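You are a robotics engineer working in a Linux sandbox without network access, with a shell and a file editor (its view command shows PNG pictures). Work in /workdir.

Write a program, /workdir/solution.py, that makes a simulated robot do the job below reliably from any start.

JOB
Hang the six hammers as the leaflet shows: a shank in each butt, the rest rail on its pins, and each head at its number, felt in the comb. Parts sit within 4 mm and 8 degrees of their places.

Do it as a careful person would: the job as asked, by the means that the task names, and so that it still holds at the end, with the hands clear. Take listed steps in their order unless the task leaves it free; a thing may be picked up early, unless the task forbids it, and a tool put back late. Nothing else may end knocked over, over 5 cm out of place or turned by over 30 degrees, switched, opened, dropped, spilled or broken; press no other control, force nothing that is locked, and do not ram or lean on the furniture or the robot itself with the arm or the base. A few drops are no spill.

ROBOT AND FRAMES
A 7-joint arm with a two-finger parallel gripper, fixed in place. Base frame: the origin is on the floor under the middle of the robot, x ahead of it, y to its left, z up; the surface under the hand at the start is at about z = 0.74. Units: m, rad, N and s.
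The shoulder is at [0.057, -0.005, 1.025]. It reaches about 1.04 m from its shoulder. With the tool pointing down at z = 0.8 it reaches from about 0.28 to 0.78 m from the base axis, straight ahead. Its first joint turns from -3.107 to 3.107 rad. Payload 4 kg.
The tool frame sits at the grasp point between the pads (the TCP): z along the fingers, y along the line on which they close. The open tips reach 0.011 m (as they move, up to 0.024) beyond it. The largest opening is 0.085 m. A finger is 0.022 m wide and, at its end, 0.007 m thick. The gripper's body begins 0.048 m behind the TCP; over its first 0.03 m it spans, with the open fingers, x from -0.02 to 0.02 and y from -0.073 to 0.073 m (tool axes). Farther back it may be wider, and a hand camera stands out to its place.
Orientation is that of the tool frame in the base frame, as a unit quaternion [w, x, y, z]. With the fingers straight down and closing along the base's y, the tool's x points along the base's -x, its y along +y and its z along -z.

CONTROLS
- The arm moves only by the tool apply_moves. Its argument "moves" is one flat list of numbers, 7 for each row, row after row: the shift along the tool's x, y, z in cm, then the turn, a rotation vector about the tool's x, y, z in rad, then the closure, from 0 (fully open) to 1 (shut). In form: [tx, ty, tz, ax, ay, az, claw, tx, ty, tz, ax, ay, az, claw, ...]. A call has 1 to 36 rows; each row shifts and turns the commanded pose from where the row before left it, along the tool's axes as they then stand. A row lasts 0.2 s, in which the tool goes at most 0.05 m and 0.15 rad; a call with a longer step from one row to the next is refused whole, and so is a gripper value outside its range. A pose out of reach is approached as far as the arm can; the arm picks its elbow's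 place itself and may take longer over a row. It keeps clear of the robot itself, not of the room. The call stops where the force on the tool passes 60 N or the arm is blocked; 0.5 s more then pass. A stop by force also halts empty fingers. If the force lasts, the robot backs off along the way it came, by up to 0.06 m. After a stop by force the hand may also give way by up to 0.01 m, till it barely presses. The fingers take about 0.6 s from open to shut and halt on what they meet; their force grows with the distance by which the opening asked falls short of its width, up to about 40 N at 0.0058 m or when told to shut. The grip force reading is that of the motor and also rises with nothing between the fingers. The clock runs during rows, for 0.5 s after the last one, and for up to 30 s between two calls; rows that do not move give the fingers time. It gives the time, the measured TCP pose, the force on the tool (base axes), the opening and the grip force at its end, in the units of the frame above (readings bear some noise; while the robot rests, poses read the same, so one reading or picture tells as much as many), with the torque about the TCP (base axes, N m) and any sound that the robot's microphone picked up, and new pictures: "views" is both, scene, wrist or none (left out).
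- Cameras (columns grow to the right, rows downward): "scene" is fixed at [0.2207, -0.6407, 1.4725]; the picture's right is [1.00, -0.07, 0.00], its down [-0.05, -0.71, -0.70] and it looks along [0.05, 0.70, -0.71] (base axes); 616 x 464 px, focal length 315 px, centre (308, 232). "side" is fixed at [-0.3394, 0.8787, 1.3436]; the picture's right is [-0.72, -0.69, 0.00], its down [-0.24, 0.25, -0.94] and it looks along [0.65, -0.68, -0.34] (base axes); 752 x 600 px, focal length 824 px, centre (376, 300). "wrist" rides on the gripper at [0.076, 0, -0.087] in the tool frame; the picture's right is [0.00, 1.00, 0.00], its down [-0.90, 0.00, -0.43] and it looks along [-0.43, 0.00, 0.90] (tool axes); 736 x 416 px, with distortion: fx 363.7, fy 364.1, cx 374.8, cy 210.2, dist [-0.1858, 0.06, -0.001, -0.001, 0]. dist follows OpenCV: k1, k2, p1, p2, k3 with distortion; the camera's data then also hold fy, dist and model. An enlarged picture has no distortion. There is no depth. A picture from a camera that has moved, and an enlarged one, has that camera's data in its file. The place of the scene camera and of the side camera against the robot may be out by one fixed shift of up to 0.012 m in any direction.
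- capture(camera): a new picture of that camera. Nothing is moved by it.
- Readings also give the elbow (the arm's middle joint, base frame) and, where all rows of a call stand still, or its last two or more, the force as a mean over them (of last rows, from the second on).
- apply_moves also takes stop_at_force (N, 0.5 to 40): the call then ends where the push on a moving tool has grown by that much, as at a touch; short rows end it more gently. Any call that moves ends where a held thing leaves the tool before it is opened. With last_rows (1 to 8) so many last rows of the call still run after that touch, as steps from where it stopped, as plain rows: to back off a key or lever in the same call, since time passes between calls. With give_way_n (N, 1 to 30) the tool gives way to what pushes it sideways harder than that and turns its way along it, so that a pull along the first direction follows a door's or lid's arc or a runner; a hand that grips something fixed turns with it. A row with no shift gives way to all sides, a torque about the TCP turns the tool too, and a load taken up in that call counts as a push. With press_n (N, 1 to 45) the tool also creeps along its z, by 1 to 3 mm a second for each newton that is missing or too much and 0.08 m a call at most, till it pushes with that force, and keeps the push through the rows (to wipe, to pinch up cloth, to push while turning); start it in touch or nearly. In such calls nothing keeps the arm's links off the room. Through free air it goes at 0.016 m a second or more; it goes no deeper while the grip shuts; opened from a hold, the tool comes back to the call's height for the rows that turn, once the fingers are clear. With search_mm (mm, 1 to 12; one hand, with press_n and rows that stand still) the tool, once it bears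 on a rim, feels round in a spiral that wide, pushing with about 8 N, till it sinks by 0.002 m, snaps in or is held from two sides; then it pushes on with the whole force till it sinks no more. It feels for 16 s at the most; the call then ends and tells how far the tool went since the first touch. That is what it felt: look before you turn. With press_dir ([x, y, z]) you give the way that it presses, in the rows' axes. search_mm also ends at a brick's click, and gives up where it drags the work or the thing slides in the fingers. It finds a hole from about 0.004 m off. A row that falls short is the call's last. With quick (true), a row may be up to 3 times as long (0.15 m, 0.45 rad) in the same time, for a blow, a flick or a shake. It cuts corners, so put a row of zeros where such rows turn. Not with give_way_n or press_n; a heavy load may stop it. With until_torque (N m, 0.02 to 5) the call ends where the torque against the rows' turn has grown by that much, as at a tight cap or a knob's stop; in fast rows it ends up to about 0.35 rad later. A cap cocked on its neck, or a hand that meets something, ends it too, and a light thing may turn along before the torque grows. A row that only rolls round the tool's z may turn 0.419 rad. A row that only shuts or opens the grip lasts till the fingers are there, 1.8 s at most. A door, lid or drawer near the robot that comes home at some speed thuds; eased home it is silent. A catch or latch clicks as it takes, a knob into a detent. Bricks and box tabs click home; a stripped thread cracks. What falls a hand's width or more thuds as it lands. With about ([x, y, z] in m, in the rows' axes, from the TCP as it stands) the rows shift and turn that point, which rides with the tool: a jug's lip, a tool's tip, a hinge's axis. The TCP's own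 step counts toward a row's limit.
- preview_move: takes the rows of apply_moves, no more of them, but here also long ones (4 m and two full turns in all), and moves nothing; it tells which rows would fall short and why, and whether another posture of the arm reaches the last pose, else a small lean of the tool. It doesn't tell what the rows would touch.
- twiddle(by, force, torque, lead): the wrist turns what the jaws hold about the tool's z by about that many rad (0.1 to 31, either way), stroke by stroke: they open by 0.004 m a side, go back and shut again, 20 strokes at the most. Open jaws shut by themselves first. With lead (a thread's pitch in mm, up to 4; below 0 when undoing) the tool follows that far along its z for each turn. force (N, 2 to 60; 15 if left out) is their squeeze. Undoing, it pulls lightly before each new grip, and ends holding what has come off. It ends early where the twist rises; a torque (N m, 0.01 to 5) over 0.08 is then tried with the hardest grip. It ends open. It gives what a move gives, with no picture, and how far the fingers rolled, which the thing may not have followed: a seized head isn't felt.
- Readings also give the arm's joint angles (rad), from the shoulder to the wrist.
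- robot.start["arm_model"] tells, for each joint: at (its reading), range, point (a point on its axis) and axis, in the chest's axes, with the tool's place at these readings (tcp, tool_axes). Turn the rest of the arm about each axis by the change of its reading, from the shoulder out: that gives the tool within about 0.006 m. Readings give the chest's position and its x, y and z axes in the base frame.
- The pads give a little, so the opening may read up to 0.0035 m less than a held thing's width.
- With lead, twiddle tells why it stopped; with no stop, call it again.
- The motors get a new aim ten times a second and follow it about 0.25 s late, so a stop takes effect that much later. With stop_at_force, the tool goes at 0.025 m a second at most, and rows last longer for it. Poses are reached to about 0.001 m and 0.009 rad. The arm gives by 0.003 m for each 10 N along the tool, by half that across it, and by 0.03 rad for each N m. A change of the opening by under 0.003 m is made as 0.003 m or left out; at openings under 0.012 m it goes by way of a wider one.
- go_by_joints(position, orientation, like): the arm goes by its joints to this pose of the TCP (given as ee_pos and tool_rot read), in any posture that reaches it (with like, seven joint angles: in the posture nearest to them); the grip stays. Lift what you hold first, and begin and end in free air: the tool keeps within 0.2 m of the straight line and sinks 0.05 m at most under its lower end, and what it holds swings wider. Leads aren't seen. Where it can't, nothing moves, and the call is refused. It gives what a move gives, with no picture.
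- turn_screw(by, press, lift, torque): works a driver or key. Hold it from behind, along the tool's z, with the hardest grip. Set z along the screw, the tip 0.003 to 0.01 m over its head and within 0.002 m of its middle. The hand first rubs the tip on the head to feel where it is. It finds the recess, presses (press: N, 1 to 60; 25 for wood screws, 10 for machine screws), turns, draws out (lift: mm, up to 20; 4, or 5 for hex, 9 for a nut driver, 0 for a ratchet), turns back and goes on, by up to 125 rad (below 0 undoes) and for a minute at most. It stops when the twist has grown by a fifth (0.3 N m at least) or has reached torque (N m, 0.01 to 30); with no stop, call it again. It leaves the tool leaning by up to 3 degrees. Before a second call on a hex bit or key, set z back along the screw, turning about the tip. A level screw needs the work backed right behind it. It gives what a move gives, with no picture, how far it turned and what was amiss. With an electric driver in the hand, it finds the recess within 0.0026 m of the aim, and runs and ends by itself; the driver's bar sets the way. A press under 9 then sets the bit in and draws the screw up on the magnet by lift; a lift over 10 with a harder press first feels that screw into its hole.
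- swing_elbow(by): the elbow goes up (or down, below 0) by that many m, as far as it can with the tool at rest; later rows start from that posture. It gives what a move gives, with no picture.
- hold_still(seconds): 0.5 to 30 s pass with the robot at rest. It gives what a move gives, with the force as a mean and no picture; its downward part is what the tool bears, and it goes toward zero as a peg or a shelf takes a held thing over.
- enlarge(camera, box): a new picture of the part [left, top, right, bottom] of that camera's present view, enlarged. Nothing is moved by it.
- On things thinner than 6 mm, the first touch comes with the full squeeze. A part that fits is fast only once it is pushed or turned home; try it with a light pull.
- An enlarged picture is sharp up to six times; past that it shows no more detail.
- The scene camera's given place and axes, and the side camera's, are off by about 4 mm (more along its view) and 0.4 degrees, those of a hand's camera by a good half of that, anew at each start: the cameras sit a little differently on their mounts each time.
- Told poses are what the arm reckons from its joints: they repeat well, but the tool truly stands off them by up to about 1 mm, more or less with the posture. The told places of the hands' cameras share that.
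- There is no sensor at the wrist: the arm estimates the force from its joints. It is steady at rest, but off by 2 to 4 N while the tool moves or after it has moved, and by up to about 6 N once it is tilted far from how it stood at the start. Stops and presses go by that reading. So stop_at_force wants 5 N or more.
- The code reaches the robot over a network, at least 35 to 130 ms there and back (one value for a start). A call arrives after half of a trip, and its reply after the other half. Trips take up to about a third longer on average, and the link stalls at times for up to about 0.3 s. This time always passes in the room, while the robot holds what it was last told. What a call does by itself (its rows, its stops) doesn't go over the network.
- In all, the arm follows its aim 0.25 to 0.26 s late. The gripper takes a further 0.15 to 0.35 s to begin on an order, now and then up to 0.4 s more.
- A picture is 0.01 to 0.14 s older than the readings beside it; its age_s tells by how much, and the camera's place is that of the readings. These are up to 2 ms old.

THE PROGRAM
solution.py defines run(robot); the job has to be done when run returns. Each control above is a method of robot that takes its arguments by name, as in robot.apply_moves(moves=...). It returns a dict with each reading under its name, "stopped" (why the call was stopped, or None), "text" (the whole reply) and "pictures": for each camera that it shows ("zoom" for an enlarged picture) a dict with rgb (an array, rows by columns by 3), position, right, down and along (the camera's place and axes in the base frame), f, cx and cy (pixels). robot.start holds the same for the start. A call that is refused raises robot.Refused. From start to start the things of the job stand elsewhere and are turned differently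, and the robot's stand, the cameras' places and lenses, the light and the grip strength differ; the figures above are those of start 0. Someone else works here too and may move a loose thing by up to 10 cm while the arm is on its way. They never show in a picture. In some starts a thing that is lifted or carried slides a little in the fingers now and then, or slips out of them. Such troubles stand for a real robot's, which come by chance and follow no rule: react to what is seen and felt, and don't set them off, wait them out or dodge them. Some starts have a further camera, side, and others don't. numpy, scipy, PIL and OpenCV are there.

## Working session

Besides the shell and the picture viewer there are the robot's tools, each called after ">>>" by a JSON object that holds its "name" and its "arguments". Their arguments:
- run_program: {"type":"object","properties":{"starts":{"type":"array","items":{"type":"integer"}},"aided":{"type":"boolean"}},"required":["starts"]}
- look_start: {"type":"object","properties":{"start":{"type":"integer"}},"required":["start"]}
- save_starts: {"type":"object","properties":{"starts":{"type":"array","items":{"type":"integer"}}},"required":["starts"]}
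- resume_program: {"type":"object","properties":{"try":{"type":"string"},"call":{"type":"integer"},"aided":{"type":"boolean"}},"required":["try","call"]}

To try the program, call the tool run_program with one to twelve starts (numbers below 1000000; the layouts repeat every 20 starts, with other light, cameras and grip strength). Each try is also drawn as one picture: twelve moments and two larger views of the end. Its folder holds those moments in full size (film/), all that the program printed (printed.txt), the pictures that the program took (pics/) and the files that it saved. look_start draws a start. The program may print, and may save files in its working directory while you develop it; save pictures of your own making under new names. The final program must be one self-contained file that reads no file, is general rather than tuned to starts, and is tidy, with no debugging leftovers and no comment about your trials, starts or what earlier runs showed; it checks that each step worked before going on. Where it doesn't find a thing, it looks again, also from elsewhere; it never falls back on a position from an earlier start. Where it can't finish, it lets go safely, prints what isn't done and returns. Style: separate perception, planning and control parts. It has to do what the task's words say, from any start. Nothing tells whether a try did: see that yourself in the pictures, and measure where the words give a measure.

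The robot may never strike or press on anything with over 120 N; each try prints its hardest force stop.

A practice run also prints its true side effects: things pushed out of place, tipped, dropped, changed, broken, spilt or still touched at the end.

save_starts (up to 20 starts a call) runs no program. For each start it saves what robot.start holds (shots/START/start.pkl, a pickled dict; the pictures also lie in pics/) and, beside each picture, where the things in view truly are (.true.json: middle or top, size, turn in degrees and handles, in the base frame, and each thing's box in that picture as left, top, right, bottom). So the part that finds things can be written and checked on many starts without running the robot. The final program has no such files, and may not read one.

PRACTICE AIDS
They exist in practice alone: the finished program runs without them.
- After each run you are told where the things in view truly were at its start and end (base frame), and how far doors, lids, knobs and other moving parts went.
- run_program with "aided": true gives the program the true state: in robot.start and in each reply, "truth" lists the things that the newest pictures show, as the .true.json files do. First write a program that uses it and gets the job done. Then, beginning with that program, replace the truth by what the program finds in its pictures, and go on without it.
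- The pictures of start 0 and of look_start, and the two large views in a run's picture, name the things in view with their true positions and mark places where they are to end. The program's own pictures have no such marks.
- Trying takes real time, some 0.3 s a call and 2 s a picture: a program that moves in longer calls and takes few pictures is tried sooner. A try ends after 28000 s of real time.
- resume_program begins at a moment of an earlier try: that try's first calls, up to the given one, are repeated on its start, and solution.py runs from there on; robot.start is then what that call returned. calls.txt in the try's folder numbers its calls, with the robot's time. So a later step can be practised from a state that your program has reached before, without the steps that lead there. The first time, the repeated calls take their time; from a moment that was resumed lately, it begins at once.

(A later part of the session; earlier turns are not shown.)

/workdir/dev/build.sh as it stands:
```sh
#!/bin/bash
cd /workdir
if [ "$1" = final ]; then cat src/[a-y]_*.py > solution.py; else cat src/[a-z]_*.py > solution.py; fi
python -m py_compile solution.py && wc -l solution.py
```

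```bash
cd /workdir; cat src/z_debug.py; cat dev/x_drop.py; cat dev/lib.py dev/om.py dev/rep.py; ls runs runs/016 | head -50
```

```text
# ---------------- development only
import pickle, traceback, os
np.set_printoptions(precision=1, suppress=True, linewidth=200)
class D: log=open('log.txt','w'); n=0; view=None; fits=[]; job=None; t=0; calls=0
def L(*a): print(*a,file=D.log,flush=True)
def flush():
    if D.view is None: return
    v=D.view; im=np.ascontiguousarray(v.rgb[...,::-1])
    for k,px in enumerate(D.fits):
        for u in px: cv2.circle(im,tuple(int(round(c*16)) for c in u),14,[(255,0,255),(0,255,0),(255,255,0),(0,0,255)][k%4],-1,cv2.LINE_AA,4)
    cv2.imwrite('o%03d.jpg'%D.n,im[::-1,::-1],[1,88]); D.view=None; D.fits=[]
_look=Arm.look; _vi=View.__init__
def vi(s,p,*a,**k): _vi(s,p,*a,**k); s.rgb=p['rgb']; s.pic=p
View.__init__=vi
def look(s,*a,**k):
    flush(); v=_look(s,*a,**k); D.n+=1; D.view=v; b=D.job.bench
    L('PIC',D.n,'f=%d'%v.focal[0],'t=%.0f'%D.t,'call',D.calls)
    pic=dict(v.pic); pic['rgb']=cv2.imencode('.png',v.rgb)[1]
    pickle.dump(dict(pic=pic,camera=v.camera,tool=s.pose,opening=s.opening,table=b.table,things=[(t.name,t.pose,t.carrier.name if t.carrier else None,t in b.missing) for t in b.everything]),open('v%03d.pkl'%D.n,'wb'))
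    pickle.dump(D.truth,open('t%03d.pkl'%D.n,'wb'))
    return v
Arm.look=look
_la=Arm.look_from_aside
def la(s,*a):
    v=_la(s,*a); p=dict(v.pic); p['rgb']=cv2.imencode('.png',p['rgb'])[1]; pickle.dump(p,open('s%03d.pkl'%D.n,'wb')); return v
Arm.look_from_aside=la
_fit=fit; D.quiet=0
def note(things,w,q,views,scenery,axes,tag='fit'):
    t=things[0]; a=t.pose if axes is None else axes; d=inverse(a)@w@inverse(t.pose)@a
    L('   %s %-6s q=%.2f'%(tag,t.name[-6:],q),d[:3,3],np.degrees(rotvec_of(d)),len(views) if views[0].slack==0 else 'aside')
    if q>.25 and D.view in views: D.fits.append(Outline([x.at(w@inverse(t.pose)@x.pose) for x in things],D.view,[x for x in scenery if x not in things]).pixels)
def fit(things,views,scenery,doubt,axes=None,*a,**k):
    w,q=_fit(things,views,scenery,doubt,axes,*a,**k)
    if not D.quiet: note(things,w,q,views,scenery,axes)
    return w,q
_mh=Bench.measure_hold
def mh(s,part,views,play):
    D.quiet=1; old=part.at(part.pose); q=_mh(s,part,views,play); D.quiet=0; note([old],part.pose,q,views,s.besides(part),None,'hold'); true_est(part); return q
Bench.measure_hold=mh
def true_est(p):
    c=mapped(p.pose,{'s':(0,0,52.5),'h':(0,26.5,0),'r':(0,2,0)}[p.name[0]]); key={'s':'hammer shank','h':'felt hammer head','r':'hammer rest rail'}[p.name[0]]
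    T=[t for t in D.truth if t['name']==key]
    if T:
        t=min(T,key=lambda t:length(1000*np.array(t['centre'])-c)); L('   TRUE-est',(1000*np.array(t['centre'])-c)@p.pose[:3,:3],'tilt',t['tilt'],'est %.1f'%np.degrees(angle_between(p.pose[:3,2],Z)))
def traced(cls,name):
    f=getattr(cls,name)
    def g(s,*a,**k):
        L('==',name,*[x if isinstance(x,(int,float,str)) else getattr(x,'name','') for x in a])
        try: return f(s,*a,**k)
        except Setback as e:
            if not hasattr(e,'told'): e.told=1; L('!! SETBACK',e); print('t=%.0f pic %d call %d setback: %s'%(D.t,D.n,D.calls,e))
            raise
    setattr(cls,name,g)
for _c in(Handler,Job):
  for _n in list(vars(_c)):
    if _n.startswith(('fetch','place','find','shift','let_go','read','recover','pick','put')): traced(_c,_n)
def lenient(name):
    f=getattr(Job,name)
    def g(s,*a):
        try: f(s,*a)
        except (KeyError,StopIteration): pass
        except Setback:
            h=[t for t in s.bench.everything if t.carrier is s.arm.hand]; p=s.arm.pose[:3,3].copy(); s.arm.open(30); s.arm.nudge(30*Z)
            for t in h: t.hand_to(None); s.bench.missing.add(t)
            for k in(-.4,.4): s.look_from_above(np.r_[p[:2],780],400,heading_of(p)+k); L('TRUTH',[(t['name'][-5:],t['centre'],t['yaw'],t['tilt']) for t in D.truth if h and t['name'][-4:] in h[0].name])
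    setattr(Job,name,g)
D.truth=[]
lenient('hang')
_ji=Job.__init__
def ji(s,r): D.job=s; _ji(s,r)
Job.__init__=ji
class Spy:
    def __init__(s,r): s.r=r; s.start=r.start; s.Refused=r.Refused
    def __getattr__(s,n):
        f=getattr(s.r,n)
        def g(**k):
            out=f(**k); D.calls+=1; D.t=out.get('time_s',D.t)
            if out.get('truth') and n in('capture','enlarge'):
                D.truth=out['truth']+[t for t in D.truth if k['camera']=='scene' and t not in out['truth']]
            if 'ee_pos' in out and n not in('capture','enlarge'):
                a=D.job.arm; q=out['tool_rot']; p=pose(1000*np.array(out['ee_pos']),Rotation.from_quat([*q[1:],q[0]]).as_rotvec()); ex=''
                if a.held is not None:
                    h=inverse(D.job.bench.jig.pose)@p@a.held.local; ex='held@jig %s %s'%(h[:3,3],np.degrees(rotvec_of(h)))
                snd={x:y for x,y in out.items() if 'sound' in x and y}
                L('  mv',len(k.get('moves',()))//7,'g' if 'stop_at_force' in k else ' ',p[:3,3],'F',np.array(out['ft_force']),'op %.1f'%(out['opening']*1e3),'S%.0f q7 %.2f'%(stretch(p),out['joint angles'][6]),ex,(out['stopped'] or '')[:40],snd or '')
            return out
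        return g
_run=run
def run(robot):
    try: _run(Spy(robot))
    except Exception: print(traceback.format_exc()[-500:]); L(traceback.format_exc())
    flush(); print('end t=%.0f pics %d calls %d'%(D.t,D.n,D.calls))

def work(s):
    arm,b=s.arm,s.bench; s.survey(); rng=np.random.default_rng(int(arm.pose[0,3]*1000+b.jig.pose[0,3]*100)); out=[]
    def drop(goal,frac):
        part=arm.held; o=arm.outline(); up,over=raised(arm.pose,o),raised(goal,o)
        path=between(arm.pose,up,ORIGIN,FAST)+between(up,over,ORIGIN,FAST,twist_between(up,over) if abs(twist_between(up,over))<1 else 0)
        steps=[inverse(a)@c for a,c in zip([arm.pose,*path],path)]; k=int(frac*len(steps)); rows=[]
        for i,st in enumerate(steps[:k+3]): rows+=[*st[:3,3]/10,*rotvec_of(st),1. if i<k else .7]
        arm.held=None; arm.claw=.7; arm._note(arm.robot.apply_moves(moves=[float(x) for x in rows],views='none')); part.hand_to(None); b.missing.add(part); L('DROP',part.name,frac,arm.pose[:3,3])
    for slot,f in enumerate((0,.15,.3,.45,.6,.8)):
        try: s.fetch_shank(slot); drop(s.goal_for(s.butt(slot)),f)
        except (Setback,ValueError) as e: print(e)
    s.read_heads()
    for slot,f in enumerate((.8,.6,.45,.3,.15,0)):
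        s.hung_shanks[slot]=Thing('x',None,shift(SLOT_X[slot],BORE_Y,BORE_FLOOR_Z))
        try: s.fetch_head(slot); drop(s.goal_for(s.shank_top(slot)),f)
        except Setback as e: print(e)
    arm.open(85)
    for t in(b.stand,b.rack,b.jig):
        for k in (0,70):
            s.look_from_above(t.pose[:3,3]+k*unit(t.pose[:3,3]*(1,1,0))*0,380,heading_of(t.pose[:3,3])+k*DEGREE)
Job.work=work
import pickle, json, glob, time, sys
for _f in sorted(glob.glob('/workdir/src/[a-y]_*.py')): exec(compile(open(_f).read(), _f, 'exec'))
np.set_printoptions(precision=2, suppress=True, linewidth=170)
def tool_of(v):
    q=v['tool_rot']; return pose(1000*np.array(v['ee_pos']), Rotation.from_quat([*q[1:],q[0]]).as_rotvec())
def load(f, corr=np.eye(4)):
    v=pickle.load(open(f,'rb')); t=tool_of(v)
    w=View(v, told_camera(v)@corr, [Thing('hand',gripper_shape(round(v['opening']*1000)),t)]); w.tool=t; w.rgb=v['rgb']; w.opening=v['opening']*1000
    return w
def truth(i):
    T={}
    for c in ('scene','wrist','side'):
        for t in json.load(open(f'/workdir/shots/{i}/pics/000_{c}.true.json'))['things']: T[t['name']]=t
    return T
def brief(p): return '(%.1f %.1f %.1f yaw %.1f tilt %.1f)'%(*p[:3,3],np.degrees(heading_of(p[:3,0])),np.degrees(angle_between(p[:3,2],Z)))
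def overlay(view, things, scenery=(), k=1):
    im=np.ascontiguousarray(view.image.clip(0,255).astype(np.uint8)[...,::-1]); im=cv2.resize(im,None,fx=k,fy=k)
    o=Outline(things,view,[s for s in scenery if s not in things])
    for u in o.pixels: cv2.circle(im,tuple(int(round((c+.5)*k*16-8)) for c in u),16,(255,0,255),-1,cv2.LINE_AA,4)
    return im[::-1,::-1]
def grid(ims,cols,out='/tmp/a.png'):
    ims=list(ims)
    while len(ims)%cols: ims.append(ims[0]*0)
    cv2.imwrite(out,np.vstack([np.hstack(ims[i:i+cols]) for i in range(0,len(ims),cols)]))
def true_bench(i):
    T=truth(i); b=Bench(); b.missing=set()
    for th,n in((b.jig,'hammer jig'),(b.stand,'shank stand'),(b.rack,'head rack'),(b.rail,'hammer rest rail')):
        t=T.get(n) or dict(centre=[-1,0,0],yaw=0); th.pose=pose((1000*t['centre'][0],1000*t['centre'][1],TABLE_Z+8*(th is b.rail)),Z*t['yaw']*DEGREE)
    return b
def dec(p):
    p=dict(p); p['rgb']=cv2.imdecode(p['rgb'],1); return p
def state(run,n):
    d=glob.glob('/workdir/runs/'+run)[-1]; v=pickle.load(open('%s/v%03d.pkl'%(d,n),'rb')); b=Bench(); b.missing=set(); b.table=v['table']
    hand=Thing('hand',gripper_shape(round(v['opening'])),v['tool']); held=None; C={'hand':hand,None:None,**{t.name:t for t in b.everything[:4]}}
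    for t,(nm,p,c,m) in zip(b.everything,v['things']):
        t.name=nm; t.carrier=C[c]; t.pose=p
        if nm.startswith('head ') and nm[-1].isdigit(): t.shape=head_shape(int(nm[-1]))
        if c=='hand': held=t
        if m: b.missing.add(t)
    w=View(dec(v['pic']),v['camera'],[hand]); s=None
    import os
    if os.path.exists('%s/s%03d.pkl'%(d,n)):
        p=dec(pickle.load(open('%s/s%03d.pkl'%(d,n),'rb'))); s=View(p,told_camera(p),[hand,Thing('wrist',WRIST,v['tool'])])
    T=pickle.load(open('%s/t%03d.pkl'%(d,n),'rb')) if os.path.exists('%s/t%03d.pkl'%(d,n)) else []
    return b,hand,held,w,s,T
import sys,cv2,numpy as np,glob
# om.py run cols scale n n n
run=sorted(glob.glob('/workdir/runs/'+sys.argv[1]))[-1]; cols=int(sys.argv[2]); sc=float(sys.argv[3]); ims=[]
for n in sys.argv[4:]:
    im=cv2.resize(cv2.imread('%s/o%03d.jpg'%(run,int(n))),None,fx=sc,fy=sc,interpolation=cv2.INTER_AREA); cv2.putText(im,n,(3,16),0,.6,(0,255,255),2); ims.append(im)
while len(ims)%cols: ims.append(ims[0]*0)
cv2.imwrite('/tmp/a.png',np.vstack([np.hstack(ims[i:i+cols]) for i in range(0,len(ims),cols)]))
def rep(path, *pairs):
    p='/workdir/src/'+path; s=open(p).read()
    for a,b in zip(pairs[::2],pairs[1::2]):
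        assert s.count(a)==1, (s.count(a), a)
        s=s.replace(a,b)
    open(p,'w').write(s)
def cut(path, a, b, new):
    p='/workdir/src/'+path; s=open(p).read(); i=s.index(a); j=s.index(b,i) if b else len(s)
    open(p,'w').write(s[:i]+new+s[j:])
runs:
002_start1
003_start0
004_start0
005_start0
006_start0
007_start0
008_start0
009_start0
010_start1
010_start10
010_start2
010_start3
010_start4
010_start5
010_start6
010_start7
010_start8
010_start9
011_start0
012_start0
012_start6
012_start7
013_start23
013_start25
013_start26
013_start32
014_start23
014_start25
014_start27
014_start29
015_start25
015_start29
016_start21
016_start34ls: cannot access 'runs/016': No such file or directory
```

```bash
cd /workdir; ls runs/016_start21 | tr '\n' ' '; python dev/om.py 016_start21 2 1 20 21 22 23 24 25; cp /tmp/a.png /tmp/b.png; python dev/om.py 016_start34 2 1 20 21 22 23 24 25
```

```text
calls.txt film film.png log.txt o001.jpg o002.jpg o003.jpg o004.jpg o005.jpg o006.jpg o007.jpg o008.jpg o009.jpg o010.jpg o011.jpg o012.jpg o013.jpg o014.jpg o015.jpg o016.jpg o017.jpg o018.jpg o019.jpg o020.jpg o021.jpg o022.jpg o023.jpg o024.jpg o025.jpg pics printed.txt solution.py t001.pkl t002.pkl t003.pkl t004.pkl t005.pkl t006.pkl t007.pkl t008.pkl t009.pkl t010.pkl t011.pkl t012.pkl t013.pkl t014.pkl t015.pkl t016.pkl t017.pkl t018.pkl t019.pkl t020.pkl t021.pkl t022.pkl t023.pkl t024.pkl t025.pkl v001.pkl v002.pkl v003.pkl v004.pkl v005.pkl v006.pkl v007.pkl v008.pkl v009.pkl v010.pkl v011.pkl v012.pkl v013.pkl v014.pkl v015.pkl v016.pkl v017.pkl v018.pkl v019.pkl v020.pkl v021.pkl v022.pkl v023.pkl v024.pkl v025.pkl 
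```

View /tmp/b.png

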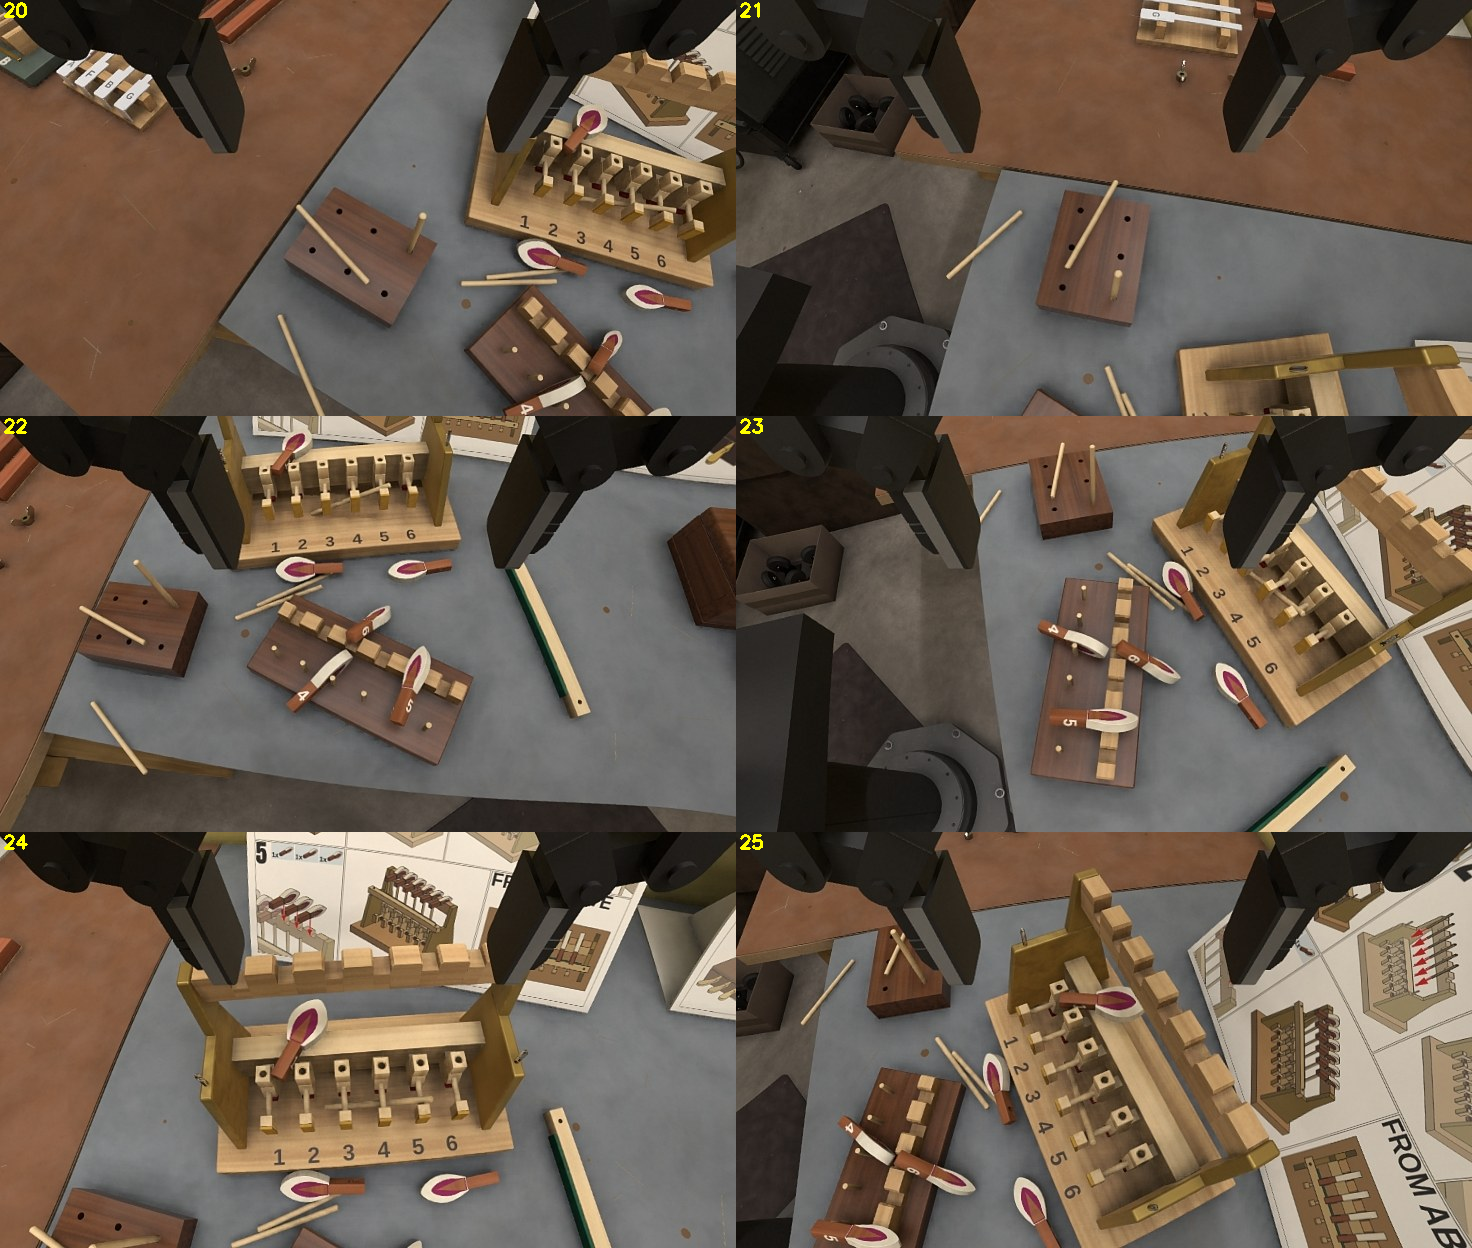

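View /tmp/a.png

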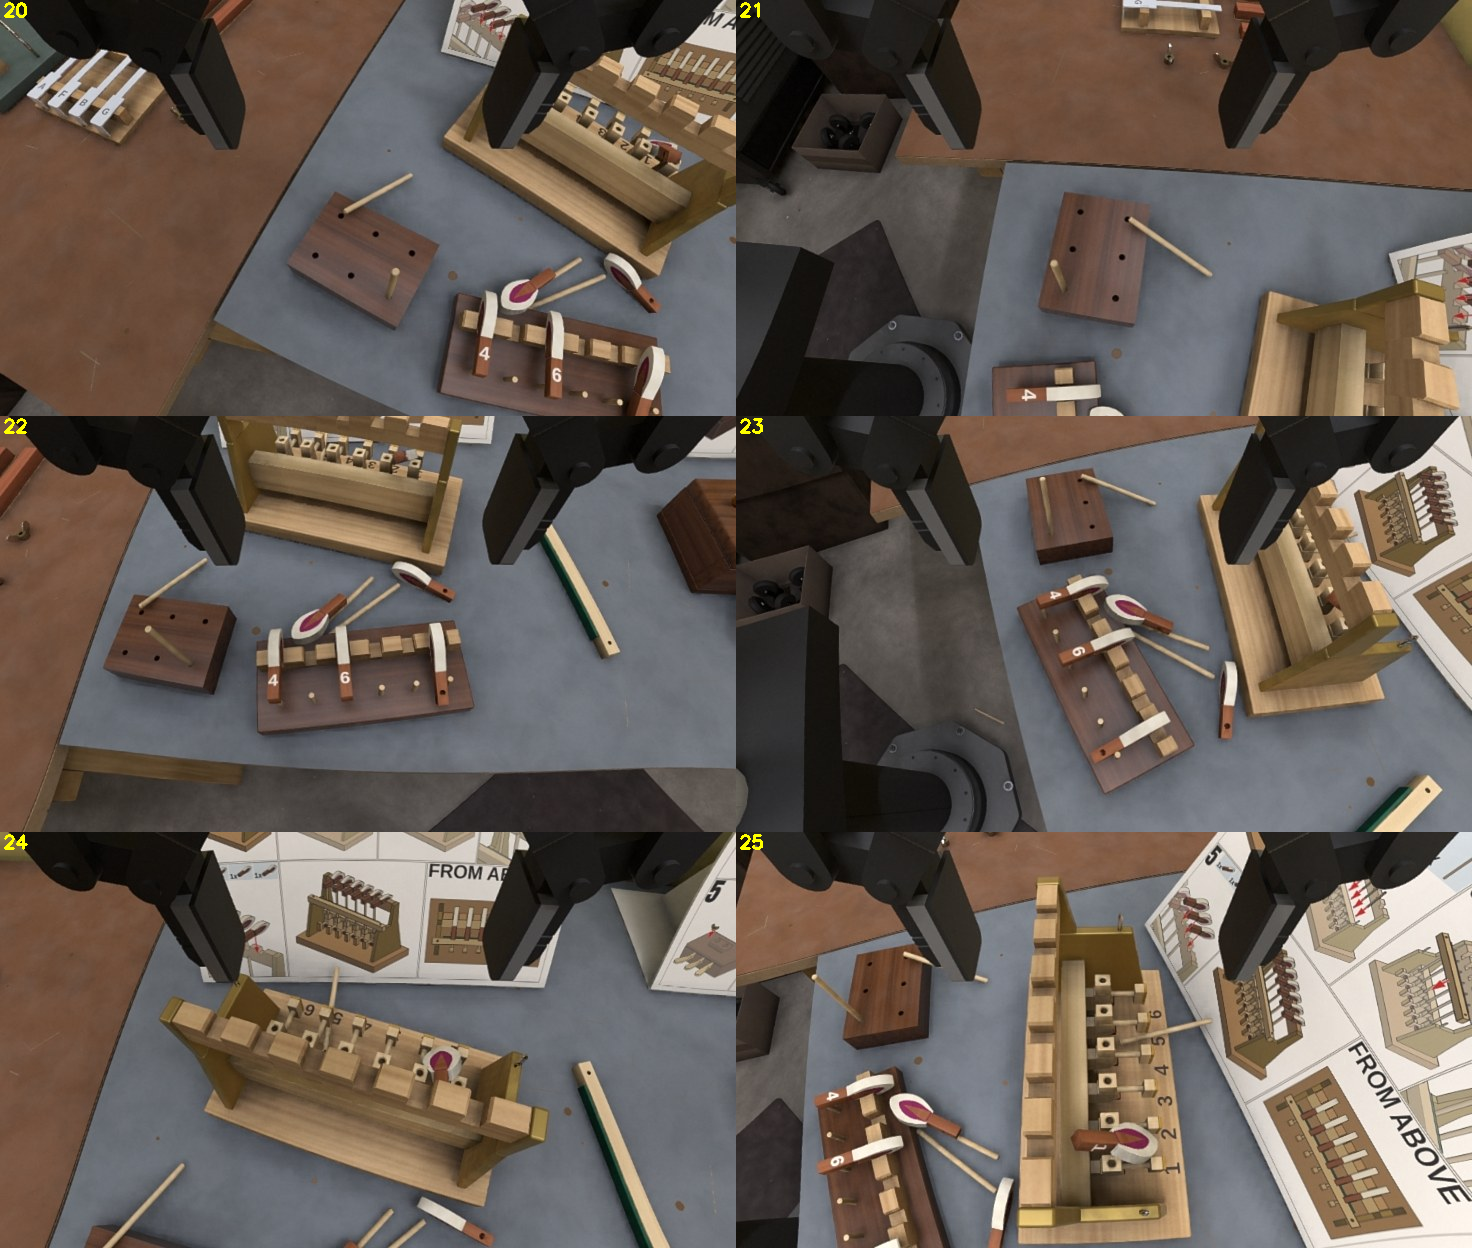

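```bash
cd /workdir; dev/build.sh
```

```text
1542 solution.py
```

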